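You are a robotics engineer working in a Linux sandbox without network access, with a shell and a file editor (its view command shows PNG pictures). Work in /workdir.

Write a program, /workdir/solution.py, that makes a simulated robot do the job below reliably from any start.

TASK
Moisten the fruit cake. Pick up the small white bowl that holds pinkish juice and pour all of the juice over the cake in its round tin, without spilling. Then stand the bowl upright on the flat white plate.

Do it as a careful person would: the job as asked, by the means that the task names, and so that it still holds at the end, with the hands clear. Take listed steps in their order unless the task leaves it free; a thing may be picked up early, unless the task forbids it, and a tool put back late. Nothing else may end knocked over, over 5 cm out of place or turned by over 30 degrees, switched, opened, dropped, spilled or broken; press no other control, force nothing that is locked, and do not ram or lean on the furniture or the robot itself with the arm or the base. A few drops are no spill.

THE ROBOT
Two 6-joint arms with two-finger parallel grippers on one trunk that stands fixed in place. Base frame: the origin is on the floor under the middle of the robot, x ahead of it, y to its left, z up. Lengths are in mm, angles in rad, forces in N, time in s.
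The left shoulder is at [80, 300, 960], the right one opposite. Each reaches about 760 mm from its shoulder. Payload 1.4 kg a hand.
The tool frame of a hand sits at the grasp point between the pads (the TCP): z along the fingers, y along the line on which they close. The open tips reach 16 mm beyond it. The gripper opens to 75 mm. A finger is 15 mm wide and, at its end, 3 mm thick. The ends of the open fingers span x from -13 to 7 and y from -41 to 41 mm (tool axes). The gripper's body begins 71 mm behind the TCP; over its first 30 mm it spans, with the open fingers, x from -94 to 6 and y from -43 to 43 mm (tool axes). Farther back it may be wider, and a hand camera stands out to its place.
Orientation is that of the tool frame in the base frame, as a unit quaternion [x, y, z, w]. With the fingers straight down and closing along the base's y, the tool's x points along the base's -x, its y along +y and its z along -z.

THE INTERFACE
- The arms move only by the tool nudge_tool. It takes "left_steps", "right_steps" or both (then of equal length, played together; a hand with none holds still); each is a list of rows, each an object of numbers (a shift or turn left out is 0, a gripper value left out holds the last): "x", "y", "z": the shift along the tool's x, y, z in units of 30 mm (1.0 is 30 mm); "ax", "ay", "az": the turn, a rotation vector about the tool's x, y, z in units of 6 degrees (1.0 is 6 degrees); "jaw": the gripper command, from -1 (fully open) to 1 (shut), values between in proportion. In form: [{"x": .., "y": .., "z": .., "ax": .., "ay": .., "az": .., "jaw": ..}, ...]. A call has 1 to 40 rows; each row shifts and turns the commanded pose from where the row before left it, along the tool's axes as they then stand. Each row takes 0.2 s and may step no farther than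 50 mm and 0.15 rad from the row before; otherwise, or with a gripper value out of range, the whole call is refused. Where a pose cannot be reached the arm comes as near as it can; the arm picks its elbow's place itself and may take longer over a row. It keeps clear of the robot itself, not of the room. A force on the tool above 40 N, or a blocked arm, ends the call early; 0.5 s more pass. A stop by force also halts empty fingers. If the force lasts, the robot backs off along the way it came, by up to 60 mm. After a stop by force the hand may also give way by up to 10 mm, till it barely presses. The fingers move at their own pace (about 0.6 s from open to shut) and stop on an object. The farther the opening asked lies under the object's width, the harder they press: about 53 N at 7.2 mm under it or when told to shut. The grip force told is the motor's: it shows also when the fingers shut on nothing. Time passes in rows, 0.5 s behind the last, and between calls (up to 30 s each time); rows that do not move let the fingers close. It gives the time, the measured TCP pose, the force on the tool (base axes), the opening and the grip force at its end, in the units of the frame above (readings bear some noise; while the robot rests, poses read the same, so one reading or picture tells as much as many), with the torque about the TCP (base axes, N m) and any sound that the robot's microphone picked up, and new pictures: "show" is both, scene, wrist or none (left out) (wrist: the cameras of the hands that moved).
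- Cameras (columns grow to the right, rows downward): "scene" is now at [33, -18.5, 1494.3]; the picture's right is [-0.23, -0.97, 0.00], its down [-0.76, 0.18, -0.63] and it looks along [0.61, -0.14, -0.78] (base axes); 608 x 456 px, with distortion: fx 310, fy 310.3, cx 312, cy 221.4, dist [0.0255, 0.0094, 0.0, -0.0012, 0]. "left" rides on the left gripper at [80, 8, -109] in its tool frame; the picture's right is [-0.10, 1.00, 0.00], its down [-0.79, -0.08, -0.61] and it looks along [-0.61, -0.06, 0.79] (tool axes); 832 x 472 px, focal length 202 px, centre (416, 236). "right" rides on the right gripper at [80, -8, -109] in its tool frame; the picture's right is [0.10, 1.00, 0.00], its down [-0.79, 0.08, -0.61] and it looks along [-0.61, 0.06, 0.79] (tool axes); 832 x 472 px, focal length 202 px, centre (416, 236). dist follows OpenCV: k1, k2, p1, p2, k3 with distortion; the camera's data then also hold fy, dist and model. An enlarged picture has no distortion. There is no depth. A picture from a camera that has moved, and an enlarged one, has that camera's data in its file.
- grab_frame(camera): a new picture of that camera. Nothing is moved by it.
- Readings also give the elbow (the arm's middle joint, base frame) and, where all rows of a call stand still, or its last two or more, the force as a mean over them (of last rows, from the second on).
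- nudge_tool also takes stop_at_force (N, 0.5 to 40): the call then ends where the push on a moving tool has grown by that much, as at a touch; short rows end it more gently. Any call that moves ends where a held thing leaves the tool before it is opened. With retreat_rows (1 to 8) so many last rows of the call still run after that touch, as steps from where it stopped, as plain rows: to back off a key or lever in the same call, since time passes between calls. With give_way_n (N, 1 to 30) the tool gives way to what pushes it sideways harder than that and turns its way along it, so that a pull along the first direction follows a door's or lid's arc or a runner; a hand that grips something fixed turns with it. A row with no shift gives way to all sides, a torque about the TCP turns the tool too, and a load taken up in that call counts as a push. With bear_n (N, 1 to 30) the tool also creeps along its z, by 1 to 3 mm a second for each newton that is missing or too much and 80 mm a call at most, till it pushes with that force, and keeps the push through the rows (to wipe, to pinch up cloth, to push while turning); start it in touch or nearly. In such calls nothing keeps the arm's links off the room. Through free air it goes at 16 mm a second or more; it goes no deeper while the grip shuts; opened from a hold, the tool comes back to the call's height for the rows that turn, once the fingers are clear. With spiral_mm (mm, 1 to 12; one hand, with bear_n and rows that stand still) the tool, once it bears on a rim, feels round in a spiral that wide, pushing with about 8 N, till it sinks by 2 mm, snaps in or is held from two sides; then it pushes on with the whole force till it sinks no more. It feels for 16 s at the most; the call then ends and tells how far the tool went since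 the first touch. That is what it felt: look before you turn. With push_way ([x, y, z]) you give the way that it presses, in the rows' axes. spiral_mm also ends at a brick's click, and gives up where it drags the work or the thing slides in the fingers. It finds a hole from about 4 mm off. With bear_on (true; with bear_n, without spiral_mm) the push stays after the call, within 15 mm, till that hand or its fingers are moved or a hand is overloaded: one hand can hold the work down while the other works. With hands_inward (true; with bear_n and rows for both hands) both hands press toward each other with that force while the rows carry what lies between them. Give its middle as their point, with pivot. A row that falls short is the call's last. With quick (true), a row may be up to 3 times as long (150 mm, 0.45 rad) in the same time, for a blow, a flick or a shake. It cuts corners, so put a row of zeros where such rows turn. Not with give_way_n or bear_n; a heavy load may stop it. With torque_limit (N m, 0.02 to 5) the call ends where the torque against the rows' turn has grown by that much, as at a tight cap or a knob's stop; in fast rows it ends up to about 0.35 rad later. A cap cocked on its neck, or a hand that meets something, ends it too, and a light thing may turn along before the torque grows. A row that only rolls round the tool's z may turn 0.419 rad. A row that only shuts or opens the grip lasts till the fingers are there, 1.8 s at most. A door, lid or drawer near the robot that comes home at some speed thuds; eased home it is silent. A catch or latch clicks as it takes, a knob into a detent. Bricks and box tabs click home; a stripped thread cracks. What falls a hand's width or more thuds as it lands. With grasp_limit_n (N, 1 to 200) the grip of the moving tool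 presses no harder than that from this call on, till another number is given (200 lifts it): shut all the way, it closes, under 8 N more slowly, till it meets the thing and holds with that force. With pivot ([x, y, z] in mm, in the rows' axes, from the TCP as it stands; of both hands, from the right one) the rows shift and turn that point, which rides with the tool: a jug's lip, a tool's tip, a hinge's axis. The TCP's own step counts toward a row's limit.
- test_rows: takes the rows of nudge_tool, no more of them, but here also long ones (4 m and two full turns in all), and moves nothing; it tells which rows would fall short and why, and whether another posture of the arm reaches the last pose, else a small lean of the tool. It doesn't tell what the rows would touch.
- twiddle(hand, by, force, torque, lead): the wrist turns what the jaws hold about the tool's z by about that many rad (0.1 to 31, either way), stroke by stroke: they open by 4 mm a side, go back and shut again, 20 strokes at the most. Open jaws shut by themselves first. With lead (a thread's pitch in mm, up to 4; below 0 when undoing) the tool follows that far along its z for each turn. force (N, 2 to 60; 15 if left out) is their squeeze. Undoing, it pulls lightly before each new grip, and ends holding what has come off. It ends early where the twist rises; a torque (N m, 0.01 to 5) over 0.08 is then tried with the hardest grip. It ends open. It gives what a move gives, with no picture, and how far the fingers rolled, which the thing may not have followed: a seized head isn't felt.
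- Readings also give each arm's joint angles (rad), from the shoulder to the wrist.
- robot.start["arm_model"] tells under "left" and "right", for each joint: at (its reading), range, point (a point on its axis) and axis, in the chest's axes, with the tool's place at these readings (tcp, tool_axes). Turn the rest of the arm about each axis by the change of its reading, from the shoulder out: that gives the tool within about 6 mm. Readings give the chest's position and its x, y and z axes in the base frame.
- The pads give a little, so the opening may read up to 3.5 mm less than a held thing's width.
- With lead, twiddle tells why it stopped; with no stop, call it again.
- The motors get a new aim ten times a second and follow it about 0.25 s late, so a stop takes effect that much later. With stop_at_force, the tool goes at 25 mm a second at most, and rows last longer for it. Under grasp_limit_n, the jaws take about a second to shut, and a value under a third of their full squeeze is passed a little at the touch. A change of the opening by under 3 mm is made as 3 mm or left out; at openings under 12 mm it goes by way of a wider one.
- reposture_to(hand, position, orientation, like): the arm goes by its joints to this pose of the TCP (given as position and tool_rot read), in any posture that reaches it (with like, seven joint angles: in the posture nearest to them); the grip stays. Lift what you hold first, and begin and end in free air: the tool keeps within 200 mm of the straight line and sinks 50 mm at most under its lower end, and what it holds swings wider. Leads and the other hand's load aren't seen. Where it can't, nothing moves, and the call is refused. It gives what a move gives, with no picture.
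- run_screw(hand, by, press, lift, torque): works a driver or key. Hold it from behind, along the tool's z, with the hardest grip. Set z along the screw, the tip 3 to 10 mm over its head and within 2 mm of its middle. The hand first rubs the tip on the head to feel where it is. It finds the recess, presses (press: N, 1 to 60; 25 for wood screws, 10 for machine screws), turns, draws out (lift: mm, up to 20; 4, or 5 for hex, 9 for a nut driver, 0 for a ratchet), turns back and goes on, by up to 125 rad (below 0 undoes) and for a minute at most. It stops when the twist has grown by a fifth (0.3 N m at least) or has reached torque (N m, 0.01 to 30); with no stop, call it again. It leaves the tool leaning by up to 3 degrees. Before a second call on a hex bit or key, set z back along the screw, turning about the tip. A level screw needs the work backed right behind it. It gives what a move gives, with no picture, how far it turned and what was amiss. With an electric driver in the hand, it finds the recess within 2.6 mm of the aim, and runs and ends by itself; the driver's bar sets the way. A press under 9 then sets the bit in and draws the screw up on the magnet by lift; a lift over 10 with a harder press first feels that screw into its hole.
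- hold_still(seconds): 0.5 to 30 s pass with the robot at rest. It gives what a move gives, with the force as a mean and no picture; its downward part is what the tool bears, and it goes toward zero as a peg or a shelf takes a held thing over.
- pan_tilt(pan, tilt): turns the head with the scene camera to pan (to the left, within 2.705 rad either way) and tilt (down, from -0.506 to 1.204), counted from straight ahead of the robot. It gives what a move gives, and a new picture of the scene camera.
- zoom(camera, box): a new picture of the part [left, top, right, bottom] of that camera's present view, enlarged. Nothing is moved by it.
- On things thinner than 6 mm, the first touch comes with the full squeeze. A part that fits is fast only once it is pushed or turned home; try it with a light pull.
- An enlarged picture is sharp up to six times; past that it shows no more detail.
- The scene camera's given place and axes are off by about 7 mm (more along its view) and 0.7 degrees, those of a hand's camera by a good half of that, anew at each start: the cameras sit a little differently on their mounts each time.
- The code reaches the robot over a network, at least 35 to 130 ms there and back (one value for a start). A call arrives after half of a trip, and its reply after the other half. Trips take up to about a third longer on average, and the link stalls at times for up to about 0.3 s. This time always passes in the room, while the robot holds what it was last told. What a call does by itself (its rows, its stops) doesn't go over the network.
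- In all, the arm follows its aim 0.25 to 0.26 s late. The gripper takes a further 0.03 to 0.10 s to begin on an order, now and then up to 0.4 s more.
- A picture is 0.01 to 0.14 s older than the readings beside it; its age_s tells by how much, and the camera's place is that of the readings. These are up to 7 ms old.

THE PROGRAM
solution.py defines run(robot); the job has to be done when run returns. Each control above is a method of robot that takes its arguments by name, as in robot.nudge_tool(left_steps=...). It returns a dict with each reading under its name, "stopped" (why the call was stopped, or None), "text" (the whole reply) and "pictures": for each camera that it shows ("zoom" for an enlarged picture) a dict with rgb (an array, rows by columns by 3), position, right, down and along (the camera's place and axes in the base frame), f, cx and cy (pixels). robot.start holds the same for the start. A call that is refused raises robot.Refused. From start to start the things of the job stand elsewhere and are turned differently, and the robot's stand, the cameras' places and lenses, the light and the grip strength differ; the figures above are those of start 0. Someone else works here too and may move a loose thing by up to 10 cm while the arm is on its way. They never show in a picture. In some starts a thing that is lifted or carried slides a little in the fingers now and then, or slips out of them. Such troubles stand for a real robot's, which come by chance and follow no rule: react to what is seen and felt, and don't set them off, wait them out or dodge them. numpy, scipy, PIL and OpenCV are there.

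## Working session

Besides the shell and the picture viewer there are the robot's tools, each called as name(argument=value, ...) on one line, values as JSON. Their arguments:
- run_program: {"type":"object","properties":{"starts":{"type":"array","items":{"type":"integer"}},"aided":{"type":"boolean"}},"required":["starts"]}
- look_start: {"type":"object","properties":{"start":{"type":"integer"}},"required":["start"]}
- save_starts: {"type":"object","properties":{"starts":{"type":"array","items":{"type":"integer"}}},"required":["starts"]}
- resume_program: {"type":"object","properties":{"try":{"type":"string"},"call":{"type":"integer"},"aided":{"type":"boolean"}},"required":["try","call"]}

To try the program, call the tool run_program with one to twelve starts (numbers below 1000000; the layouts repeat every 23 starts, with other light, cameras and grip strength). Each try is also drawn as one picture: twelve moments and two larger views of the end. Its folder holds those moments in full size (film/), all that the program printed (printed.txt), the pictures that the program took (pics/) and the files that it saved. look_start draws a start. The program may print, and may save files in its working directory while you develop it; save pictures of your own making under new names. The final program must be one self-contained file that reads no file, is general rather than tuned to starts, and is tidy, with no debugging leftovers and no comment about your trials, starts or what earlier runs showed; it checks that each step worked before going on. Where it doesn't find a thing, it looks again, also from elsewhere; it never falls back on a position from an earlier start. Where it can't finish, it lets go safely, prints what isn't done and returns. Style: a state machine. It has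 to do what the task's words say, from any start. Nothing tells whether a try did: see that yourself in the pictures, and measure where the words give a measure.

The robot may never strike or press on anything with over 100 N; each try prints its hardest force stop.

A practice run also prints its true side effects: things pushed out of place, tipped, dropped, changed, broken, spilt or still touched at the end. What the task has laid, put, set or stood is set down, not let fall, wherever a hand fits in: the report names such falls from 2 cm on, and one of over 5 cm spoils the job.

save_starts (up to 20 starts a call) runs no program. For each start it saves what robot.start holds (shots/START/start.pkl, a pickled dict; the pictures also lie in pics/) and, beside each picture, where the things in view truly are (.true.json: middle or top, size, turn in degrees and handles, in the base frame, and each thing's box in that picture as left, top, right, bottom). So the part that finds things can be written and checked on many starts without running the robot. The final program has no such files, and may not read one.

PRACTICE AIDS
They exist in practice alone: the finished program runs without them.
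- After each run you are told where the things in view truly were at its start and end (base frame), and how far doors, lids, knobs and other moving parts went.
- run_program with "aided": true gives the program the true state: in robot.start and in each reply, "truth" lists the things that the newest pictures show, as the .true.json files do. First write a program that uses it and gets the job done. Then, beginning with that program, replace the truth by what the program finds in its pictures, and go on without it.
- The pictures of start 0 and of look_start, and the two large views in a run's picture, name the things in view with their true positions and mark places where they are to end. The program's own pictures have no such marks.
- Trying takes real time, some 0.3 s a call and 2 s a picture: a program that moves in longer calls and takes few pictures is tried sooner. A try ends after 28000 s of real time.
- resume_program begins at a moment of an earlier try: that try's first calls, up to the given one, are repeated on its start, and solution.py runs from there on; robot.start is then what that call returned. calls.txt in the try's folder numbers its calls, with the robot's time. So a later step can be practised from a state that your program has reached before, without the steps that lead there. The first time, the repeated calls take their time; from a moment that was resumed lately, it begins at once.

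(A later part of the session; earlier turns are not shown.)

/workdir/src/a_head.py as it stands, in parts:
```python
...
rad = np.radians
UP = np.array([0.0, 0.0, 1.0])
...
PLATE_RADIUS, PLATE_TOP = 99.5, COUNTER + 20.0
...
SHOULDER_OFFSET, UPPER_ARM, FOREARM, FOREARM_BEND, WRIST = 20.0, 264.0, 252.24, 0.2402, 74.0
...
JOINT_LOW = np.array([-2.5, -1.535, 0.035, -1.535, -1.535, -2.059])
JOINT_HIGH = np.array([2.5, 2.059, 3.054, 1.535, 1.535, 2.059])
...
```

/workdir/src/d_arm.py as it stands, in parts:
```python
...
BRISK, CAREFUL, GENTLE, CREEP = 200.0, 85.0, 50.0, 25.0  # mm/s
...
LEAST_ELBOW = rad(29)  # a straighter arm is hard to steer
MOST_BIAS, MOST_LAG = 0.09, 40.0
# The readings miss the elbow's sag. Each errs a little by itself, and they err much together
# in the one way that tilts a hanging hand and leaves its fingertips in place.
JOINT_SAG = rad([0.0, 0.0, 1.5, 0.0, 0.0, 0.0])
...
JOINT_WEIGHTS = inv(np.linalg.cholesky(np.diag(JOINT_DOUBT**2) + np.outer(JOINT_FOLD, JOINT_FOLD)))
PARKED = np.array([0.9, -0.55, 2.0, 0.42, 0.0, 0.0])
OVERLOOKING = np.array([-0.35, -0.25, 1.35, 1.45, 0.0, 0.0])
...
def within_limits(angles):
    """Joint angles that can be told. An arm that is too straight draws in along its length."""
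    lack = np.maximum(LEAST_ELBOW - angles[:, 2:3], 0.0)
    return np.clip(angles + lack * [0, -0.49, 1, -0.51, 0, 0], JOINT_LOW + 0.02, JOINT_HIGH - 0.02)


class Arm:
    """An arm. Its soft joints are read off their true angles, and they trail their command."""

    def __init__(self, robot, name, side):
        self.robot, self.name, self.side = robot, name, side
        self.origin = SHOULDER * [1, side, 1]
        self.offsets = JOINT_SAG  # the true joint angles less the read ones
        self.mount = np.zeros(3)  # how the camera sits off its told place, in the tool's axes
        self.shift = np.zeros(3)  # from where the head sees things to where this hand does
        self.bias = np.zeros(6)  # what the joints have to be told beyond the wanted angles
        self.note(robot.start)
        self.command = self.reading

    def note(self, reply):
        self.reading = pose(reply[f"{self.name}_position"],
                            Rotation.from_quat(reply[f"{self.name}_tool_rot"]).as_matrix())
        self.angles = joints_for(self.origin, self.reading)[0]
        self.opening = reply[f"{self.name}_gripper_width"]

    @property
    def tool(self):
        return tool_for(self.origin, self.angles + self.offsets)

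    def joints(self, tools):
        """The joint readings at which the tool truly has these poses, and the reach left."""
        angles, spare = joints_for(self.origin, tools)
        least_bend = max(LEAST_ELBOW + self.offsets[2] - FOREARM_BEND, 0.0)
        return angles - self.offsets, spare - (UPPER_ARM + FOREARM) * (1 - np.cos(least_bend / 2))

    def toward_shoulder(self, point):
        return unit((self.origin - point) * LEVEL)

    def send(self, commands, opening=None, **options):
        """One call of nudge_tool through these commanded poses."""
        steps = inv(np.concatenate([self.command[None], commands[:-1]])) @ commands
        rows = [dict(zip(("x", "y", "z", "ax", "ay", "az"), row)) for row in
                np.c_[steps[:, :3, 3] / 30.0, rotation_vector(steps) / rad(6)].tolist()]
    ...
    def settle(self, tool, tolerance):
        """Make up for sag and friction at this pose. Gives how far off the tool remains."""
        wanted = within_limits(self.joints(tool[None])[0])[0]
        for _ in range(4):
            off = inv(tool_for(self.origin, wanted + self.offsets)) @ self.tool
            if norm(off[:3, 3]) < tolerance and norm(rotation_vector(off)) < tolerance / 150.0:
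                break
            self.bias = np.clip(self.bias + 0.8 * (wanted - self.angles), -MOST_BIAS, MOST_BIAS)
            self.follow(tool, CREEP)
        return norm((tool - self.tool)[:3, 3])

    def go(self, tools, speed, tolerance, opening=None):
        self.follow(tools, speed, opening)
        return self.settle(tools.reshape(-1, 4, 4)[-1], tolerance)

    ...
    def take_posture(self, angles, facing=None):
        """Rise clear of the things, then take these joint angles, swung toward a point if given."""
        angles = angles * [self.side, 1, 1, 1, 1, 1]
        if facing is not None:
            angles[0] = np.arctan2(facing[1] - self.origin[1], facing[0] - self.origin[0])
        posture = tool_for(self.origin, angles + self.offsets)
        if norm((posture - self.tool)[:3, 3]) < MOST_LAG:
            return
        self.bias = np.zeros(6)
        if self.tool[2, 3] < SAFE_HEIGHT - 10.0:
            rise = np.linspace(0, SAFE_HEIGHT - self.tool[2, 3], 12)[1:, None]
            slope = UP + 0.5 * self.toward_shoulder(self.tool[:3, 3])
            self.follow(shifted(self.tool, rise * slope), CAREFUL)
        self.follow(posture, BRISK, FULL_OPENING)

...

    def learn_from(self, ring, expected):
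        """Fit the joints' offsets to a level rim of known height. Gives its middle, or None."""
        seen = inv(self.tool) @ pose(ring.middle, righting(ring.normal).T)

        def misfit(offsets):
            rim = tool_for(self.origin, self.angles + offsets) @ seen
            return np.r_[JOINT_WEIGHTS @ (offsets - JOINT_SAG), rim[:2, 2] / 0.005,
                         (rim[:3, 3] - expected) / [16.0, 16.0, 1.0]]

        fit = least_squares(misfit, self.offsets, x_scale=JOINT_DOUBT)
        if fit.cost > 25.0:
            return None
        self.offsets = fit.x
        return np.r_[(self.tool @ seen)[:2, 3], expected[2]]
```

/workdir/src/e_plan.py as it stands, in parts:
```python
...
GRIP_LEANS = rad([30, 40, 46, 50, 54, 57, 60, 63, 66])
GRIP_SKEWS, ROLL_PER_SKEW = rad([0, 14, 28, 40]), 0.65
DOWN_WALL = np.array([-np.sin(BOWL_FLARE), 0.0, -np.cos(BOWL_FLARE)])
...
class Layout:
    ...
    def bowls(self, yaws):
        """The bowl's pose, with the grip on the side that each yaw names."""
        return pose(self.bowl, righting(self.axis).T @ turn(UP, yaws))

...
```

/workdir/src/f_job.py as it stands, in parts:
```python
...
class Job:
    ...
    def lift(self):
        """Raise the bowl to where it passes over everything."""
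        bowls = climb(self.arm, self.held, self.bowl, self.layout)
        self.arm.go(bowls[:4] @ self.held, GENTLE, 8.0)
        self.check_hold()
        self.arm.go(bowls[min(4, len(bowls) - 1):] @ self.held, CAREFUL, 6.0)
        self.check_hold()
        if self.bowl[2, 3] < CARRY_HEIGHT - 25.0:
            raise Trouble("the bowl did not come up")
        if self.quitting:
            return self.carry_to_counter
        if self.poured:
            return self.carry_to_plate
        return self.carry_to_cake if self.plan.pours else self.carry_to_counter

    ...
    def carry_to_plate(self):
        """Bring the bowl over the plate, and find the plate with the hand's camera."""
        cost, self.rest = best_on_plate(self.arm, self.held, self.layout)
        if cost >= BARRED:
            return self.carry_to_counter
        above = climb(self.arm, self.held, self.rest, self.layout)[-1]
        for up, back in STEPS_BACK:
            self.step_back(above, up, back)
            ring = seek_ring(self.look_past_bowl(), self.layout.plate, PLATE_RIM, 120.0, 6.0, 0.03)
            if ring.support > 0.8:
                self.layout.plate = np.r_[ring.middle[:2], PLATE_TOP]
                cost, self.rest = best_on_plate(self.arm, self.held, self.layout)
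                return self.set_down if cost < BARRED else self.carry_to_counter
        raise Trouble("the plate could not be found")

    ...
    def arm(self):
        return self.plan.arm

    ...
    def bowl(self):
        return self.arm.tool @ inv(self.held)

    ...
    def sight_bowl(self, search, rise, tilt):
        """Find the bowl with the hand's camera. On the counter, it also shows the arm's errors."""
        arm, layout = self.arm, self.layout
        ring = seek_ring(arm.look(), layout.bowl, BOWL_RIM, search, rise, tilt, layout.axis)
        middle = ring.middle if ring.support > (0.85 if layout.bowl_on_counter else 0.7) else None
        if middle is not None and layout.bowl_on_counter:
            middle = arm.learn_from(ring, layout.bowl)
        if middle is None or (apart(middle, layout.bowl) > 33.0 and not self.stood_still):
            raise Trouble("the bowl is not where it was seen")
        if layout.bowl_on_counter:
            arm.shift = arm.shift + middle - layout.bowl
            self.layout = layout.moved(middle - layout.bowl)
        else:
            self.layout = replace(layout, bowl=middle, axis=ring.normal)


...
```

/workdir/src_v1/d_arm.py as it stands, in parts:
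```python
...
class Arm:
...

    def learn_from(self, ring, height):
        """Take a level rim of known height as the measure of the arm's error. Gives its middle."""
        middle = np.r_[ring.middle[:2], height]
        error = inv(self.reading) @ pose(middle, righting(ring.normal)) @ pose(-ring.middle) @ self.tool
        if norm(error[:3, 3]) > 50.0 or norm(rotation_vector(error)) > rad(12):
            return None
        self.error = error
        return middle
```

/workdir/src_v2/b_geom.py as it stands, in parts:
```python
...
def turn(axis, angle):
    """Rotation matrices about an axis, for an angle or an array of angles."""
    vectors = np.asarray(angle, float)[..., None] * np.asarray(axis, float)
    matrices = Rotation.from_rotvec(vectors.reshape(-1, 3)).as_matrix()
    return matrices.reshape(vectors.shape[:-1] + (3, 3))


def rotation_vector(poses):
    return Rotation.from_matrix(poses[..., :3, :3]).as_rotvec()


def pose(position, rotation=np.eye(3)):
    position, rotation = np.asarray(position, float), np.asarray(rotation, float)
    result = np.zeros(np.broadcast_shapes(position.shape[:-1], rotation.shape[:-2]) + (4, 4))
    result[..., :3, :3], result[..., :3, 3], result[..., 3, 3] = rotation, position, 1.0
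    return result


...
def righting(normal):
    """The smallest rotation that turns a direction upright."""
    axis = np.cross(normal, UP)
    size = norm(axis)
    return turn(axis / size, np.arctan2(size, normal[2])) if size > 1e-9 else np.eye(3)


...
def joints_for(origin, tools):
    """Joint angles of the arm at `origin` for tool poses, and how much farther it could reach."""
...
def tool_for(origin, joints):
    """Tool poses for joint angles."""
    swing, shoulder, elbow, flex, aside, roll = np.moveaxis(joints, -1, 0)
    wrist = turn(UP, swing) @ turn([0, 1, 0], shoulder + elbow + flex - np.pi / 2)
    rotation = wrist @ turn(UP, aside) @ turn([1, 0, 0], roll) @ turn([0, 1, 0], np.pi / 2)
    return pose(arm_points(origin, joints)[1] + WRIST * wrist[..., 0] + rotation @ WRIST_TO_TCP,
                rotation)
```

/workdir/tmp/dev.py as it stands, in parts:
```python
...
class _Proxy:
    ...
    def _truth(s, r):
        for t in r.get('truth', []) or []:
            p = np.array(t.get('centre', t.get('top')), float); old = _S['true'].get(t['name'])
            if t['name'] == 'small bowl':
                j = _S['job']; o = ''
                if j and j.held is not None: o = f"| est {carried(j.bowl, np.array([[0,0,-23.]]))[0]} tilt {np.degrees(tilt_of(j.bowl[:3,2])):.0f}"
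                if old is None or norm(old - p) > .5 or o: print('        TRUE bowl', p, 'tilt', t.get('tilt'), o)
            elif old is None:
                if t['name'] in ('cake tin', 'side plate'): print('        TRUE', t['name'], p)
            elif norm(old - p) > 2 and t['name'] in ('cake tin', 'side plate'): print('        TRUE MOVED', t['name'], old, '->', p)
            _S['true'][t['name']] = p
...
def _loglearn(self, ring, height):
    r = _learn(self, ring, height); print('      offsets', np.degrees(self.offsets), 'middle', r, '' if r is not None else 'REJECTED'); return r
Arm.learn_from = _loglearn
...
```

```bash
cd /workdir; for r in 019_start37 019_start83 019_start43 017_start20 014_start12; do echo $r; sed -n '/== aim/,/== carry_to/p' runs/$r/log.txt | sed '/== carry_to/q' | grep -E '^\s+#|TRUE bowl|best_plan|==' | sed 's/  */ /g' | cut -c1-170 | awk '/TRUE/{printf " || %s",$0;next}{printf "\n%s",$0}' | sed 's/TRUE bowl//; s/| est.*//'; echo; done
```

```text
019_start37

== aim
 #11 l 12r t=32.3 at [ 686.9 42.2 1025.5] cmderr [-2.3 -0.4 5.4] dq [-0.2 -0.4 -0.6 1.1 0.5 -0.1] bias [0. 0. 0. 0. 0. 0.] spare 9 w 50.0 F 14 
 #12 l 1r t=33.2 at [ 687.3 42.4 1025.4] cmderr [-1.9 -0.2 5.3] dq [-0.2 -0.2 -0.9 1.2 0.4 -0. ] bias [0. 0. 0. 0. 0. 0.] spare 9 w 50.0 F 2 
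 best_plan: left finger 1 lean 63 skew 40 yaw 185 pours False cost 16.84 (0.1s)
== take
 #13 l 15r t=37.7 at [723.2 35.1 951.9] cmderr [ 0.8 1.1 11.7] dq [ 0.2 -0.7 -0.6 0.6 -0.4 0.5] bias [0. 0. 0. 0. 0. 0.] spare 5 w 61.0 F 7 
 #14 l 4r t=39.2 at [724.9 34. 938.6] cmderr [2.9 1. 7.6] dq [ 0.2 0.4 -1.9 0.7 -0.4 0.3] bias [-0.1 0.6 0.5 -0.5 0.3 -0.4] spare 5 w 61.0 F 10 
 #15 l 4r t=40.6 at [723.3 34.2 937.5] cmderr [4.2 0.8 5.3] dq [ 0.2 -0.3 0.6 -1.8 -0.3 0.3] bias [-0.2 -0.2 1.6 -0.7 0.4 -0.3] spare 7 w 61.0 F 2 
 #16 l 6r t=42.5 at [722.4 33.9 938.2] cmderr [3.9 0.8 3.8] dq [ 0.2 -0.2 0.5 -1.6 -0.2 0.3] bias [-0.2 0.2 -0.2 1.3 0.3 -0.3] spare 6 w 61.1 F 6 
 #17 l 6r t=47.9 at [724.1 33.6 945.9] cmderr [ 5.5 0.5 11.3] dq [ 0.1 -0.2 -0.6 -1.2 0.3 0.4] bias [-0.2 0.2 -0.2 1.3 0.3 -0.3] spare 5 w 4.7 F 4  ||   [740. 59. 931.] tilt 25 
 #18 l 6r t=49.8 at [724.5 34.1 947.3] cmderr [ 5.4 1.2 12.7] dq [ 0.1 0.3 -2.3 0.2 0.4 0.4] bias [-0.2 0.2 -0.2 1.3 0.3 -0.3] spare 4 w 4.1 F 6  ||   [741. 59. 931.] tilt 25 
== lift
 #19 l 9r t=52.2 at [704.7 42.1 955.4] cmderr [ 1.6 0. -15.9] dq [ 0. 1.1 1.1 -1.5 -0.1 0.3] bias [-0.2 0.2 -0.2 1.3 0.3 -0.3] spare 13 w 4.1 F 9  ||   [727. 64. 931.] tilt 22 
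 #20 l 7r t=54.3 at [699.2 45.4 957.5] cmderr [ -6.5 3. -30.4] dq [ 0. 2. -0.1 2.6 0. -0.1] bias [-0.1 -0.8 -0.9 1.5 0.1 -0.3] spare 11 w 4.0 F 17  ||   [723. 65. 937.] tilt 21 
 #21 l 7r t=56.3 at [704.1 42.3 972.1] cmderr [ -6.9 1.5 -32.1] dq [ 0. 2.3 -0.8 3.4 -0.3 -0.6] bias [-0. -1.7 -0.1 -1.8 0. 0. ] spare 11 w 4.0 F 4  ||   [729. 61. 956.] tilt 24 
 #22 l 8r t=58.6 at [ 676.6 60.9 1041.1] cmderr [ -4. -2. -32.7] dq [-0.3 1.6 1.5 1. 0.2 -0.9] bias [-0. -1.7 -0.1 -1.8 0. 0. ] spare 17 w 4.0 F 12  ||   [ 706. 76. 1028.] tilt 24 
 #23 l 4r t=60.0 at [ 678.4 63.3 1046.4] cmderr [ -4.7 -2.1 -32.9] dq [-0.3 2.4 -0.6 3.1 0.2 -0.9] bias [ 0.2 -1.6 -1.2 -1.1 -0.1 0.7] spare 13 w 4.0 F 5  ||   [ 706. 79. 1033.] tilt 24 
== carry_to_counter
019_start83

== aim
 #11 l 13r t=31.6 at [ 690.5 56. 1027.6] cmderr [-1.8 -0.3 7.5] dq [-0.2 -0.5 -0.8 1. 0.4 0.1] bias [0. 0. 0. 0. 0. 0.] spare 12 w 61.1 F 2 
 #12 l 4r t=33.0 at [ 691.3 55.5 1024.6] cmderr [-1.9 -1.2 10.5] dq [-0.3 -1. 0. 0.3 0.6 0.3] bias [ 0.1 0.4 0.6 -0.8 -0.3 -0.1] spare 13 w 61.1 F 2 
 #13 l 1r t=33.8 at [ 691.3 55.5 1024.5] cmderr [-1.9 -1.2 10.4] dq [-0.3 -1. 0.1 0.2 0.6 0.3] bias [ 0.1 0.4 0.6 -0.8 -0.3 -0.1] spare 13 w 61.1 F 2 
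 best_plan: left finger 1 lean 63 skew 40 yaw 185 pours False cost 16.87 (0.1s)
== take
 #14 l 12r t=37.5 at [723.3 37.1 942.2] cmderr [-0.1 1.1 8.3] dq [ 0.2 -0.3 -1.1 1.3 -0.6 0.4] bias [ 0.1 0.4 0.6 -0.8 -0.3 -0.1] spare 5 w 61.1 F 4 
 #15 l 2r t=38.7 at [722.1 36.6 941.1] cmderr [0.2 1.5 8.9] dq [ 0.3 -1.2 0.8 -0.2 -0.9 0.4] bias [-0.1 0.3 1. -1.2 0.4 -0.4] spare 7 w 61.1 F 6 
 #16 l 6r t=44.3 at [726.9 34.3 945.5] cmderr [ 4.9 -0.8 12.8] dq [ 0. -0.2 -1. -0.8 0.2 0.4] bias [-0.1 0.3 1. -1.2 0.4 -0.4] spare 6 w 4.4 F 6  ||   [743. 59. 931.] tilt 23 
 #17 l 6r t=46.1 at [726.6 34.7 945.7] cmderr [ 4.9 -0.5 13. ] dq [ 0. -0.5 -0.3 -1.3 0.2 0.5] bias [-0.1 0.3 1. -1.2 0.4 -0.4] spare 6 w 3.9 F 1  ||   [744. 60. 931.] tilt 23 
== lift
 #18 l 10r t=48.8 at [705.6 44.5 945.3] cmderr [ -3.1 1.4 -22.3] dq [ 0.1 0.9 1.8 -0.6 -0.2 0.2] bias [-0.1 0.3 1. -1.2 0.4 -0.4] spare 18 w 3.6 F 10  ||   [731. 64. 931.] tilt 21 
 #19 l 8r t=51.0 at [704.3 43.7 953.7] cmderr [ -7.5 1.5 -37.7] dq [-0.1 2.3 0.3 2.4 -0.1 -0.3] bias [-0.1 -0.7 -1.2 0.3 0.3 -0.2] spare 14 w 3.6 F 4  ||   [728. 65. 936.] tilt 20 
 #20 l 7r t=53.0 at [707.3 42.9 973. ] cmderr [ -7.2 0.4 -36.5] dq [-0.1 2.5 -0.6 3.4 -0.1 -0.9] bias [ 0. -2. -0.5 -1.9 0.1 0.2] spare 13 w 3.6 F 5  ||   [731. 63. 957.] tilt 22 
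 #21 l 9r t=55.4 at [ 682.8 60.2 1049. ] cmderr [ -2.9 -1.7 -32.6] dq [-0.2 2. 0.4 1.8 -0. -0.9] bias [ 0. -2. -0.5 -1.9 0.1 0.2] spare 17 w 3.6 F 5  ||   [ 710. 77. 1037.] tilt 23 
== carry_to_counter
019_start43

== aim
 #11 l 10r t=31.3 at [ 659.4 29.2 1025.2] cmderr [-1.9 1.1 10.3] dq [-0.1 -0.9 -0.5 0.9 0.6 0.1] bias [0. 0. 0. 0. 0. 0.] spare 11 w 43.9 F 2 
 #12 l 4r t=32.7 at [ 661.2 27.4 1015.5] cmderr [-1.3 0.1 8.8] dq [-0.2 -1. 0.3 -0. 0.5 0.1] bias [ 0.1 0.7 0.4 -0.7 -0.5 -0.1] spare 13 w 43.9 F 1 
 #13 l 1r t=33.6 at [ 661.2 27.4 1015.4] cmderr [-1.3 0.1 8.7] dq [-0.2 -1. 0.3 -0. 0.5 0.1] bias [ 0.1 0.7 0.4 -0.7 -0.5 -0.1] spare 13 w 43.9 F 2 
 best_plan: left finger 1 lean 57 skew 0 yaw 210 pours True cost 3.92 (0.2s)
== take
 #14 l 12r t=37.5 at [689.2 3.8 932.1] cmderr [-0.2 1.6 5.9] dq [ 0.2 -0.6 0. 0.4 -0.3 0.1] bias [ 0.1 0.7 0.4 -0.7 -0.5 -0.1] spare 7 w 43.9 F 2 
 #15 l 2r t=38.5 at [688.9 3.4 932. ] cmderr [-0.5 2.1 3.6] dq [ 0.2 -0.6 0.4 0.3 -0.2 0.2] bias [-0.1 0.6 0.1 -0.5 0.1 -0.1] spare 7 w 43.9 F 1 
 #16 l 2r t=39.6 at [690.2 1.9 934.3] cmderr [0.4 1.4 3.5] dq [ 0.2 0.1 -0.9 0.8 -0.3 0.2] bias [-0.2 0.6 -0.3 -0.3 0.2 -0.2] spare 6 w 43.9 F 3 
 #17 l 6r t=43.8 at [691.2 1.6 933.9] cmderr [1.6 1. 3.1] dq [ 0.1 -0.2 0.2 -0.5 -0.1 -0.1] bias [-0.2 0.6 -0.3 -0.3 0.2 -0.2] spare 7 w 7.5 F 7  ||   [724. 25. 926.] tilt 3 
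 #18 l 6r t=45.6 at [691.2 1.5 933.8] cmderr [1.6 0.9 3. ] dq [ 0.1 -0.2 0.2 -0.5 -0.1 -0.1] bias [-0.2 0.6 -0.3 -0.3 0.2 -0.2] spare 7 w 7.1 F 5 
== lift
 #19 l 9r t=48.1 at [671.8 10.7 934.8] cmderr [ -2.2 2.3 -24.9] dq [ 0.1 1.7 0.6 0.3 -0.2 0.1] bias [-0.2 0.6 -0.3 -0.3 0.2 -0.2] spare 16 w 7.1 F 10  ||   [705. 33. 925.] tilt 1 
 #20 l 8r t=50.3 at [669. 11.5 954.5] cmderr [ -5.6 3. -28.3] dq [ 0.1 1.7 0.2 2.1 -0.1 -0.2] bias [-0.1 -1.2 -0.5 -0.3 0.2 -0.1] spare 16 w 5.1 F 6  ||   [708. 33. 938.] tilt 0 
 #21 l 4r t=51.7 at [670.3 11.3 957.8] cmderr [ -7.3 3.4 -32.7] dq [ 0. 1.8 0.3 2.8 0. -0.6] bias [-0.1 -1.6 -0.3 -1.8 0.1 0.1] spare 16 w 5.1 F 12  ||   [709. 32. 941.] tilt 1 
 #22 l 9r t=54.1 at [ 640.7 31.9 1046.6] cmderr [ -4.2 0.5 -30.7] dq [-0.1 1.6 0.8 2. 0.2 -0.7] bias [-0.1 -1.6 -0.3 -1.8 0.1 0.1] spare 18 w 5.1 F 5  ||   [ 679. 50. 1033.] tilt 3 
== carry_to_cake
017_start20

== aim
 #11 l 10r t=29.6 at [ 659.5 28.7 1022.4] cmderr [-1.9 1.3 7.5] dq [-0. -1.1 0.5 0.2 0.3 0.3] bias [0. 0. 0. 0. 0. 0.] spare 12 w 44.0 F 5 
 #12 l 4r t=31.0 at [ 662.3 27.5 1014.8] cmderr [-0.5 1.2 5.9] dq [ 0. -0.8 0.5 -0.2 0.1 0.2] bias [ 0. 0.9 -0.4 -0.1 -0.2 -0.2] spare 11 w 44.0 F 5 
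 #13 l 1r t=31.8 at [ 662.4 27.5 1014.8] cmderr [-0.4 1.2 5.9] dq [ 0. -0.8 0.4 -0.2 0.1 0.2] bias [ 0. 0.9 -0.4 -0.1 -0.2 -0.2] spare 11 w 44.0 F 6 
 best_plan: left finger 1 lean 57 skew 0 yaw 210 pours True cost 4.33 (0.1s)
== take
 #14 l 13r t=35.6 at [689.6 3.4 934.3] cmderr [-1. 3.1 6. ] dq [ 0.4 -1.2 1.1 0.1 -0.7 0.2] bias [ 0. 0.9 -0.4 -0.1 -0.2 -0.2] spare 6 w 44.0 F 7 
 #15 l 2r t=36.5 at [691.7 -0.3 934.7] cmderr [0.6 1.4 5.9] dq [ 0.3 -0.3 -0.5 0.5 -0.5 0.1] bias [-0.3 1.1 -0.9 -0.1 0.5 -0.2] spare 4 w 44.0 F 2 
 #16 l 4r t=37.9 at [691.6 -0.3 934.3] cmderr [1.6 0.4 5.3] dq [ 0.2 0.5 -1.8 0.9 -0.6 0.1] bias [-0.3 0.4 0.2 -0.4 0.5 -0.2] spare 4 w 44.0 F 2 
 #17 l 4r t=39.3 at [687.8 1.1 922.8] cmderr [-0.4 0.6 -6.5] dq [ 0.2 0.2 0.9 -0.7 -0.7 0. ] bias [-0.2 -0.3 1.5 -0.8 0.6 -0.1] spare 7 w 44.0 F 8 
 #18 l 6r t=41.0 at [690.3 2.2 934. ] cmderr [ 0.1 1.8 -5.1] dq [ 0.2 0.7 -0.6 0.6 -0.2 -0. ] bias [-0.2 -0.2 -0.4 0.4 0.6 -0. ] spare 5 w 44.0 F 13 
 #19 l 6r t=43.2 at [690.4 0.8 935.4] cmderr [ 0.1 0.5 -3.7] dq [ 0.1 0.9 -1.2 0.9 -0.4 0. ] bias [-0.2 -0.2 -0.4 0.4 0.6 -0. ] spare 4 w 6.7 F 4  ||   [723. 24. 926.] tilt 4 
== lift
 #20 l 9r t=45.7 at [669.8 11. 942.3] cmderr [ -2.8 1.6 -27. ] dq [ 0.2 2.2 -0.2 1.2 -0.5 -0.2] bias [-0.2 -0.2 -0.4 0.4 0.6 -0. ] spare 12 w 6.7 F 10  ||   [704. 33. 931.] tilt 1 
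 #21 l 7r t=47.7 at [667.6 11.5 955. ] cmderr [ -6.5 2.8 -32.7] dq [ 0.1 2. 0.3 2.3 -0.3 -0.4] bias [-0.2 -1.8 0.1 -0.9 0.5 0.1] spare 13 w 6.3 F 5  ||   [702. 34. 944.] tilt 2 
 #22 l 4r t=49.1 at [671.6 10.6 970.1] cmderr [ -6. 3.1 -26.3] dq [ 0.1 1.6 0. 2.6 -0.2 -0.6] bias [-0.1 -2. -0.2 -2. 0.3 0.4] spare 13 w 6.3 F 14  ||   [705. 32. 960.] tilt 4 
 #23 l 9r t=51.4 at [ 641.8 32.8 1045.8] cmderr [ -2.3 0.4 -29.5] dq [ 0. 1.9 0.6 1.6 -0.1 -0.8] bias [-0.1 -2. -0.2 -2. 0.3 0.4] spare 15 w 6.3 F 11  ||   [ 675. 52. 1037.] tilt 4 
== carry_to_cake
014_start12
```

```bash
cd /workdir; for r in 016_start18 014_start4 013_start17 013_start21 013_start22 014_start19 015_start15; do echo $r; sed -n '/== take/,/== carry_to/p' runs/$r/log.txt | sed '/== carry_to/q' | grep -E '^\s+#|TRUE bowl|best_plan|==' | sed 's/  */ /g' | cut -c1-170 | awk '/TRUE/{printf " || %s",$0;next}{printf "\n%s",$0}' | sed 's/TRUE bowl//; s/| est.*//' | tail -n 7 | head -n 6; done
```

```text
016_start18
 #14 r 12r t=32.0 at [487.4 -34.5 935.8] cmderr [-0.4 -0.3 6.1] dq [-0.1 -0.7 -0.3 0.7 0.2 0.2] bias [ 0.1 0.6 0.3 -0.4 -0.2 0.2] spare 156 w 44.0 F 5 
 #15 r 6r t=34.2 at [486.4 -34.9 933.6] cmderr [-1.3 -0.7 3.8] dq [ 0. -0.6 0. 0.6 -0.1 0.3] bias [ 0.1 0.6 0.3 -0.4 -0.2 0.2] spare 157 w 5.2 F 3  ||   [493. 12. 925.] tilt 1 
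== lift
 #16 r 7r t=36.3 at [479.3 -39. 937.1] cmderr [ -6.2 -4.2 -21. ] dq [-0.1 1.3 1.1 0.8 0.2 -0.2] bias [ 0.1 0.6 0.3 -0.4 -0.2 0.2] spare 147 w 5.2 F 5  ||   [485. 7. 926.] tilt 4 
 #17 r 6r t=38.2 at [483.3 -37.4 957.9] cmderr [ -7.6 -5.6 -24.7] dq [ 0. 1.4 0.9 2.2 -0.3 -0.3] bias [ 0.1 -1.1 -1. -0.8 -0.2 0.2] spare 143 w 5.2 F 3  ||   [490. 8. 947.] tilt 2 
 #18 r 9r t=40.7 at [ 485.9 -36.9 1041.8] cmderr [ -2.6 -3.7 -21.7] dq [-0.1 1.3 0.9 1.4 -0.3 -0.4] bias [ 0.1 -1.1 -1. -0.8 -0.2 0.2] spare 97 w 4.8 F 5  ||   [ 492. 10. 1027.] tilt 0 
014_start4
 #15 r 6r t=31.8 at [475.5 -3. 933.6] cmderr [-1.3 0.4 3.9] dq [ 0.1 -0.5 -0.1 0.4 -0.2 0.4] bias [-0.2 0.5 0.5 -0.7 0.4 -0.4] spare 162 w 5.6 F 2  ||   [533. -28. 926.] tilt 4 
== lift
 #16 r 7r t=33.7 at [470.4 -7.4 937. ] cmderr [ -4.7 -2.7 -21.8] dq [0. 1.4 1. 0.6 0.2 0.3] bias [-0.2 0.5 0.5 -0.7 0.4 -0.4] spare 154 w 5.6 F 4  ||   [527. -33. 927.] tilt 6 
 #17 r 6r t=35.5 at [473.1 -5.3 956.1] cmderr [ -5.3 -3.7 -27.4] dq [-0.2 1.7 0.9 1.7 0.8 0.4] bias [-0. -1.2 -0.8 -0.6 -0.1 -0.3] spare 149 w 5.6 F 5  ||   [529. -31. 946.] tilt 5 
 #18 r 2r t=36.4 at [474.7 -3.7 963.6] cmderr [ -5.4 -3.9 -26.9] dq [-0.2 1.7 0.5 2.3 0.6 0.6] bias [ 0.2 -1.7 -0.9 -1.6 -0.7 -0.4] spare 148 w 5.6 F 4  ||   [532. -31. 954.] tilt 4 
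 #19 r 9r t=38.8 at [ 476. -3.8 1044.8] cmderr [ -1.5 -1.8 -26.5] dq [-0.4 1.7 0.8 1.6 0.9 0.5] bias [ 0.2 -1.7 -0.9 -1.6 -0.7 -0.4] spare 104 w 5.6 F 5  ||   [ 531. -31. 1035.] tilt 4 
013_start17
 #14 r 10r t=31.4 at [497.1 -36.2 935.4] cmderr [-0.5 1.5 5.9] dq [ 0.2 -0.6 -0.4 0.7 0. 0.2] bias [-0.1 0.5 0.6 -0.8 -0.1 -0.1] spare 166 w 44.0 F 2 
 #15 r 6r t=33.7 at [496.2 -37.2 932.3] cmderr [-1.5 0.5 2.9] dq [ 0.2 -0.4 -0.3 0.9 -0.2 0. ] bias [-0.1 0.5 0.6 -0.8 -0.1 -0.1] spare 166 w 5.5 F 1  ||   [490. 4. 926.] tilt 3 
== lift
 #16 r 7r t=35.7 at [488.1 -41.6 935. ] cmderr [ -8.6 -3.7 -20.9] dq [ 0.2 1.2 1.1 1.1 -0.1 -0.1] bias [-0.1 0.5 0.6 -0.8 -0.1 -0.1] spare 158 w 5.5 F 5  ||   [481. -1. 926.] tilt 3 
 #17 r 6r t=37.6 at [494.5 -39.4 957.6] cmderr [ -8.7 -4.9 -23.4] dq [ 0.1 1.3 1.1 1.7 -0.2 -0.5] bias [-0.2 -1.1 -0.9 -1.1 0.1 0.1] spare 153 w 4.8 F 4  ||   [489. 5. 943.] tilt 2 
 #18 r 9r t=40.0 at [ 495.4 -40.2 1044.9] cmderr [ -5.2 -2.4 -22.7] dq [ 0.2 1.3 1. 1.5 -0.2 -0.7] bias [-0.2 -1.1 -0.9 -1.1 0.1 0.1] spare 107 w 4.8 F 4  ||   [ 489. 4. 1032.] tilt 3 
013_start21
 #15 r 6r t=33.4 at [493.2 60. 938.8] cmderr [ 2.1 1.6 10.1] dq [ 0.1 -0.6 -0.5 -0.3 -0.6 0. ] bias [-0.2 0.6 0.3 -0.3 0.5 -0.5] spare 95 w 5.2 F 3  ||   [533. 27. 926.] tilt 4 
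== lift
 #16 r 7r t=35.4 at [487.6 56. 946.7] cmderr [ -6.2 -2.8 -15.7] dq [0.1 0.6 1. 1. 0.4 0.3] bias [-0.2 0.6 0.3 -0.3 0.5 -0.5] spare 86 w 5.2 F 5  ||   [526. 23. 932.] tilt 6 
 #17 r 6r t=37.2 at [491.7 60.5 958.5] cmderr [ -6.5 -1.3 -24.2] dq [0. 1.6 0.5 1.7 1.1 0.3] bias [-0.1 -0.5 -0.9 -0.9 -0.3 -0.3] spare 82 w 5.2 F 7  ||   [530. 28. 943.] tilt 4 
 #18 r 2r t=38.2 at [493.8 61.1 970.4] cmderr [ -5.4 0. -21.7] dq [-0. 1.6 0.1 1.8 1.3 0.5] bias [-0.1 -1.5 -0.5 -1.7 -1. -0.3] spare 82 w 5.2 F 6  ||   [533. 28. 955.] tilt 3 
 #19 r 9r t=40.6 at [ 492.9 60.1 1049.7] cmderr [ -4.5 0.8 -17.6] dq [0. 0.7 1.1 0.9 1.3 0.4] bias [-0.1 -1.5 -0.5 -1.7 -1. -0.3] spare 46 w 5.2 F 4  ||   [ 531. 26. 1034.] tilt 2 
013_start22
 #19 r 6r t=36.0 at [598.7 42. 932.2] cmderr [-2. 0.9 -2.2] dq [ 0.1 -0.2 0.7 -0.3 0.1 0.1] bias [-0.1 0.4 -0.5 0.2 -0.3 -0.1] spare 32 w 5.7 F 3  ||   [646. 19. 926.] tilt 4 
== lift
 #20 r 7r t=37.9 at [590.3 38.6 945.4] cmderr [ -6.4 -1.9 -16.1] dq [0. 0.3 1.4 0.8 0.5 0.5] bias [-0.1 0.4 -0.5 0.2 -0.3 -0.1] spare 26 w 5.7 F 8  ||   [637. 14. 937.] tilt 5 
 #21 r 4r t=39.3 at [595.1 41.1 958.7] cmderr [ -6. -2.1 -18.3] dq [-0. 0.9 0.4 1.8 0.5 0.8] bias [-0. -0.2 -1.3 -0.7 -0.5 -0.4] spare 23 w 5.7 F 10  ||   [641. 17. 951.] tilt 4 
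 #22 r 9r t=41.6 at [ 570.1 21.1 1035.1] cmderr [ -2.6 2.9 -23.8] dq [ 0.2 1.9 -0. 1.4 0.4 0.8] bias [-0. -0.2 -1.3 -0.7 -0.5 -0.4] spare 17 w 4.9 F 5  ||   [ 618. 1. 1024.] tilt 4 
 #23 r 2r t=42.6 at [ 567.4 17.5 1040.7] cmderr [ -3.7 2.3 -26.7] dq [0.3 1.8 0.4 1.5 0.2 1. ] bias [-0.2 -1.7 -0.1 -1.3 -0.4 -0.8] spare 19 w 4.9 F 16  ||   [ 615. -3. 1030.] tilt 4 
014_start19
 #17 r 6r t=34.7 at [583.3 85.4 932.1] cmderr [-0.9 -2.6 2.4] dq [-0.1 -0.7 0.6 0.2 -0.2 -0. ] bias [ 0.1 0.9 -0.8 0.6 0.4 0.3] spare 44 w 7.3 F 3  ||   [639. 58. 926.] tilt 3 
== lift
 #18 r 7r t=36.7 at [578.1 82.7 945.1] cmderr [ -3.9 -4.3 -12.3] dq [-0.1 -0.1 1.3 0.9 0.1 0. ] bias [ 0.1 0.9 -0.8 0.6 0.4 0.3] spare 36 w 7.3 F 9  ||   [632. 56. 937.] tilt 4 
 #19 r 4r t=38.1 at [580.7 84.1 950.8] cmderr [ -5.1 -4.6 -22.6] dq [-0.2 0.8 0.7 2.2 0.5 0.5] bias [ 0.1 0.1 -1.2 -0.7 -0. -0. ] spare 34 w 7.3 F 2  ||   [634. 57. 942.] tilt 3 
 #20 r 4r t=39.5 at [583.6 85.9 955. ] cmderr [ -3.9 -3.4 -29. ] dq [-0.2 1.7 0.1 2.6 0.6 0.5] bias [ 0.2 -0.7 -0.8 -2.1 -0.4 -0.4] spare 34 w 7.3 F 7  ||   [637. 59. 946.] tilt 3 
 #21 r 10r t=42.1 at [ 567.2 72.6 1039.4] cmderr [ -1. -0.6 -26.3] dq [-0.2 1.7 0. 2. 0.5 0.6] bias [ 0.2 -0.7 -0.8 -2.1 -0.4 -0.4] spare 21 w 7.3 F 6  ||   [ 618. 47. 1030.] tilt 3 
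015_start15
 #16 l 6r t=38.7 at [641.8 23.1 932.9] cmderr [-2. -0.2 1.6] dq [-0.2 -0.3 -0. 0.6 0.3 -0.3] bias [ 0.2 0.6 -0. -0.8 -0.3 0.4] spare 28 w 5.8 F 4 
== lift
 #17 l 7r t=40.7 at [633.5 26.6 940.4] cmderr [ -4.9 3.1 -18.6] dq [ 0. 0.9 0.6 1.3 0.1 -0.4] bias [ 0.2 0.6 -0. -0.8 -0.3 0.4] spare 24 w 5.8 F 15  ||   [673. 62. 931.] tilt 4 
 #18 l 6r t=42.5 at [634.8 23.2 953.1] cmderr [ -4.9 2.4 -26.6] dq [ 0.1 2.1 -0.7 2.6 -0.3 -0.4] bias [-0. -0.8 -0.6 -1.2 -0.1 0.4] spare 21 w 5.8 F 8  ||   [676. 60. 943.] tilt 3 
 #19 l 2r t=43.5 at [635.7 23.3 962.7] cmderr [ -4.5 2.5 -26. ] dq [ 0.1 1.9 -0.3 2.4 -0.2 -0.4] bias [-0.1 -2. 0.5 -2.5 0.2 0.4] spare 23 w 5.8 F 16  ||   [677. 60. 953.] tilt 1 
 #20 l 9r t=45.9 at [ 605.3 41. 1045.5] cmderr [ -3. -2. -23.5] dq [-0.3 2.1 -0.8 2.4 0. -0.5] bias [-0.1 -2. 0.5 -2.5 0.2 0.4] spare 18 w 5.8 F 9  ||   [ 644. 74. 1036.] tilt 1 
```

```bash
cd /workdir; python3 - <<'E'
import re
def sub(f,a,b):
    s=open('src/'+f).read(); assert s.count(a)==1,(f,a,s.count(a)); open('src/'+f,'w').write(s.replace(a,b))
s=open('src/d_arm.py').read()
a=s.index("# The readings miss the elbow's sag."); b=s.index("PARKED =")
s=s[:a]+'''MOST_TWIST, MOST_RISE = rad(12), 36.0
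BENDING = np.array([0.0, -0.49, 1.0, -0.51, 0.0, 0.0])  # draws a stretched arm in along its length
LIFTING_LAG = rad([1.5, 0.8, 1.8])  # of shoulder, elbow and wrist, by friction and the load
'''+s[b:]
a=s.index("    def learn_from(")
s=s[:a]+'''    def learn_from(self, ring, height):
        """Correct the readings by a level rim of known height. Gives its middle, or None."""
        seen = inv(self.tool) @ pose(ring.middle, righting(ring.normal).T)
        correction = righting((self.reading @ seen)[:3, 2])
        middle = self.reading[:3, 3] + correction @ self.reading[:3, :3] @ seen[:3, 3]
        twist = rotation_vector(correction) @ self.heading(self.reading)
        if norm(twist) > MOST_TWIST or abs(height - middle[2]) > MOST_RISE:
            return None
        self.twist, self.rise = twist, height - middle[2]
        return np.r_[middle[:2], height]
'''
open('src/d_arm.py','w').write(s)
sub('d_arm.py','''    """Joint angles that can be told. An arm that is too straight draws in along its length."""
    lack = np.maximum(LEAST_ELBOW - angles[:, 2:3], 0.0)
    return np.clip(angles + lack * [0, -0.49, 1, -0.51, 0, 0], JOINT_LOW + 0.02, JOINT_HIGH - 0.02)
''','''    """The nearest joint angles that can be told."""
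    lack = np.maximum(LEAST_ELBOW - angles[:, 2:3], 0.0)
    return np.clip(angles + lack * BENDING, JOINT_LOW + 0.02, JOINT_HIGH - 0.02)
''')
sub('d_arm.py','''    """An arm. Its soft joints are read off their true angles, and they trail their command."""
''','''    """An arm. The hand lies off its readings, and the soft joints trail their command."""
''')
sub('d_arm.py','''        self.offsets = JOINT_SAG  # the true joint angles less the read ones
''','''        self.twist = np.zeros(3)  # how the hand is turned from its reading, in the arm's heading
        self.rise = 0.0  # how far the hand is above its reading
''')
sub('d_arm.py','''    @property
    def tool(self):
        return tool_for(self.origin, self.angles + self.offsets)

    def joints(self, tools):
        """The joint readings at which the tool truly has these poses, and the reach left."""
        angles, spare = joints_for(self.origin, tools)
        least_bend = max(LEAST_ELBOW + self.offsets[2] - FOREARM_BEND, 0.0)
        return angles - self.offsets, spare - (UPPER_ARM + FOREARM) * (1 - np.cos(least_bend / 2))
''','''    def heading(self, poses):
        """The turn from straight ahead to where the poses lie from the shoulder."""
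        return turn(UP, np.arctan2(poses[..., 1, 3] - self.origin[1],
                                   poses[..., 0, 3] - self.origin[0]))

    def corrected(self, poses, sign):
        """True poses for read ones (sign 1), or read poses for true ones (sign -1)."""
        return pose(poses[..., :3, 3] + sign * self.rise * UP,
                    turn(self.heading(poses) @ self.twist, sign) @ poses[..., :3, :3])

    @property
    def tool(self):
        return self.corrected(self.reading, 1)

    def joints(self, tools):
        """The joint readings at which the tool truly has these poses, and the reach left."""
        angles, spare = joints_for(self.origin, self.corrected(tools, -1))
        unused = (UPPER_ARM + FOREARM) * (1 - np.cos((LEAST_ELBOW - FOREARM_BEND) / 2))
        return angles, np.minimum(spare, joints_for(self.origin, tools)[1]) - unused
''')
sub('d_arm.py','''            off = inv(tool_for(self.origin, wanted + self.offsets)) @ self.tool
''','''            off = inv(tool_for(self.origin, wanted)) @ self.reading
''')
sub('d_arm.py','''            self.bias = np.clip(self.bias + 0.8 * (wanted - self.angles), -MOST_BIAS, MOST_BIAS)
''','''            lag = wanted - self.angles
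            if wanted[2] < 1.4 * LEAST_ELBOW:
                lag -= lag[2] * BENDING
            self.bias = np.clip(self.bias + 0.8 * lag, -MOST_BIAS, MOST_BIAS)
''')
sub('d_arm.py','posture = tool_for(self.origin, angles + self.offsets)','posture = self.corrected(tool_for(self.origin, angles), 1)')
sub('f_job.py','''        self.arm.go(bowls[:4] @ self.held, GENTLE, 8.0)
''','''        self.arm.bias[1:4] = -LIFTING_LAG
        self.arm.go(bowls[:4] @ self.held, CREEP, 12.0)
''')
sub('f_job.py','middle = arm.learn_from(ring, layout.bowl)','middle = arm.learn_from(ring, layout.bowl[2])')
sub('f_job.py','''            if ring.support > 0.8:
                self.layout.plate = np.r_[ring.middle[:2], PLATE_TOP]
''','''            middle = self.arm.learn_from(ring, PLATE_TOP) if ring.support > 0.8 else None
            if middle is not None:
                self.layout.plate = middle
''')
sub('e_plan.py','rad([0, 14, 28, 40])','rad([0, 12, 20, 27, 34, 40])')
E
sed -i "s/print('      offsets', np.degrees(self.offsets)/print('      twist', np.degrees(self.twist), round(self.rise,1)/" tmp/dev.py; ./build.sh dev; grep -n offsets src/* tmp/t8.py; time timeout 500 python3 tmp/t8.py
```

```text
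1421 solution.py
0 right f1 lean 46 skew 0 pours True cost 0.6 | cam 206,127 c 0.0 gap 72 desc spare [147.1 160.2 166.6 169.9] climb 0.0 >cake 0.0 pour 0.1 show 25 >plate 0.0 back 70 rest 0.4 1.7s
1 right f-1 lean 54 skew 0 pours True cost 0.6 | cam 249,127 c 0.3 gap 95 desc spare [28.8 30.8 29.7 26.3] climb 0.5 >cake 0.5 pour 0.1 show 19 >plate 0.0 back 70 rest 0.4 0.5s
2 right f-1 lean 54 skew 0 pours True cost 0.7 | cam 249,127 c 0.1 gap 91 desc spare [23.  25.5 24.8 21.9] climb 0.5 >cake 0.5 pour 0.1 show 17 >plate 0.0 back 70 rest 0.4 0.8s
3 right f-1 lean 46 skew 0 pours True cost 0.6 | cam 206,127 c 0.0 gap 80 desc spare [143.2 156.5 163.2 166.8] climb 0.0 >cake 0.0 pour 0.1 show 19 >plate 0.0 back 70 rest 0.4 1.3s
4 right f-1 lean 54 skew 0 pours True cost 0.6 | cam 206,127 c 0.0 gap 86 desc spare [148.1 157.9 161.9 162.8] climb 0.1 >cake 0.0 pour 0.1 show 20 >plate 0.0 back 70 rest 0.4 1.4s
5 right f-1 lean 54 skew 0 pours True cost 0.8 | cam 233,127 c 0.2 gap 120 desc spare [48.9 51.9 51.3 48.5] climb 0.3 >cake 0.3 pour 0.3 show 25 >plate 0.1 back 70 rest 0.4 1.5s
6 left f1 lean 54 skew 0 pours True cost 0.7 | cam 206,127 c 0.0 gap 125 desc spare [173.4 185.9 191.7 194.1] climb 0.1 >cake 0.0 pour 0.2 show 15 >plate 0.1 back 70 rest 0.4 1.0s
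7 right f1 lean 50 skew 0 pours True cost 0.6 | cam 206,127 c 0.0 gap 69 desc spare [162.7 175.9 182.3 185.4] climb 0.0 >cake 0.0 pour 0.1 show 24 >plate 0.0 back 70 rest 0.4 1.3s
8 right f1 lean 50 skew 0 pours True cost 0.6 | cam 222,127 c 0.0 gap 60 desc spare [41.2 45.1 45.4 43.3] climb 0.8 >cake 0.8 pour 0.1 show 26 >plate 0.0 back 70 rest 0.4 1.1s
9 right f-1 lean 57 skew 0 pours True cost 3.4 | cam 269,127 c 1.7 gap 82 desc spare [14.9 15.5 13.4  9.1] climb 1.7 >cake 0.6 pour 0.1 show 25 >plate 0.0 back 70 rest 1.5 1.7s
10 right f1 lean 50 skew 0 pours True cost 0.6 | cam 206,127 c 0.0 gap 61 desc spare [102.9 110.9 113.8 114. ] climb 0.0 >cake 0.0 pour 0.1 show 26 >plate 0.0 back 70 rest 0.4 1.4s
11 right f1 lean 46 skew 0 pours True cost 0.6 | cam 206,127 c 0.0 gap 65 desc spare [148.  161.1 167.6 171. ] climb 0.0 >cake 0.0 pour 0.1 show 21 >plate 0.0 back 70 rest 0.4 1.5s
12 right f-1 lean 57 skew 0 pours True cost 1.4 | cam 266,127 c 0.3 gap 86 desc spare [25.1 26.1 24.2 20.1] climb 0.7 >cake 0.3 pour 0.1 show 23 >plate 0.0 back 70 rest 0.5 1.3s
13 right f-1 lean 50 skew 0 pours True cost 0.7 | cam 206,127 c 0.0 gap 118 desc spare [135.2 145.5 149.9 151.3] climb 0.0 >cake 0.0 pour 0.2 show 24 >plate 0.3 back 70 rest 0.4 1.7s
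14 left f1 lean 49 skew 12 pours False cost 10.0 | cam 279,127 c 0.9 gap 126 desc spare [5.2 6.2 4.4 0.5] climb 3.2 relay [542.2  22.2 947.5] 0.9s
15 left f1 lean 50 skew 0 pours False cost 5.1 | cam 233,127 c 0.3 gap 126 desc spare [30.4 33.6 33.3 30.7] climb 0.7 relay [579.5  43.5 947.5] 1.5s
16 right f-1 lean 50 skew 0 pours True cost 0.6 | cam 206,127 c 0.0 gap 82 desc spare [164.9 178.3 184.8 188.1] climb 0.0 >cake 0.0 pour 0.1 show 19 >plate 0.0 back 70 rest 0.4 1.3s
17 right f-1 lean 46 skew 0 pours True cost 0.6 | cam 206,127 c 0.0 gap 84 desc spare [135.6 147.4 153.  155.6] climb 0.0 >cake 0.0 pour 0.1 show 25 >plate 0.0 back 70 rest 0.4 1.3s
18 right f1 lean 46 skew 0 pours True cost 0.6 | cam 206,127 c 0.0 gap 70 desc spare [130.4 141.7 146.9 149.3] climb 0.0 >cake 0.0 pour 0.1 show 20 >plate 0.0 back 70 rest 0.4 1.5s
19 right f-1 lean 50 skew 0 pours True cost 0.6 | cam 240,127 c 0.1 gap 89 desc spare [24.4 27.3 26.9 24.2] climb 0.6 >cake 0.6 pour 0.1 show 24 >plate 0.0 back 70 rest 0.4 1.3s
20 left f1 lean 57 skew 0 pours True cost 3.0 | cam 260,127 c 0.8 gap 126 desc spare [10.4 12.4 11.3  8.1] climb 1.9 >cake 0.7 pour 0.6 show 12 >plate 0.1 back 70 rest 0.5 0.4s
21 right f-1 lean 50 skew 0 pours True cost 0.6 | cam 206,127 c 0.0 gap 82 desc spare [ 91.3  99.4 102.5 102.9] climb 0.0 >cake 0.0 pour 0.1 show 23 >plate 0.0 back 70 rest 0.4 1.2s
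22 right f-1 lean 46 skew 0 pours True cost 0.6 | cam 223,127 c 0.1 gap 91 desc spare [24.6 28.6 28.9 27.1] climb 0.8 >cake 0.8 pour 0.1 show 25 >plate 0.0 back 70 rest 0.4 1.0s
real	0m31.509s
user	0m30.846s
sys	0m0.244s
```

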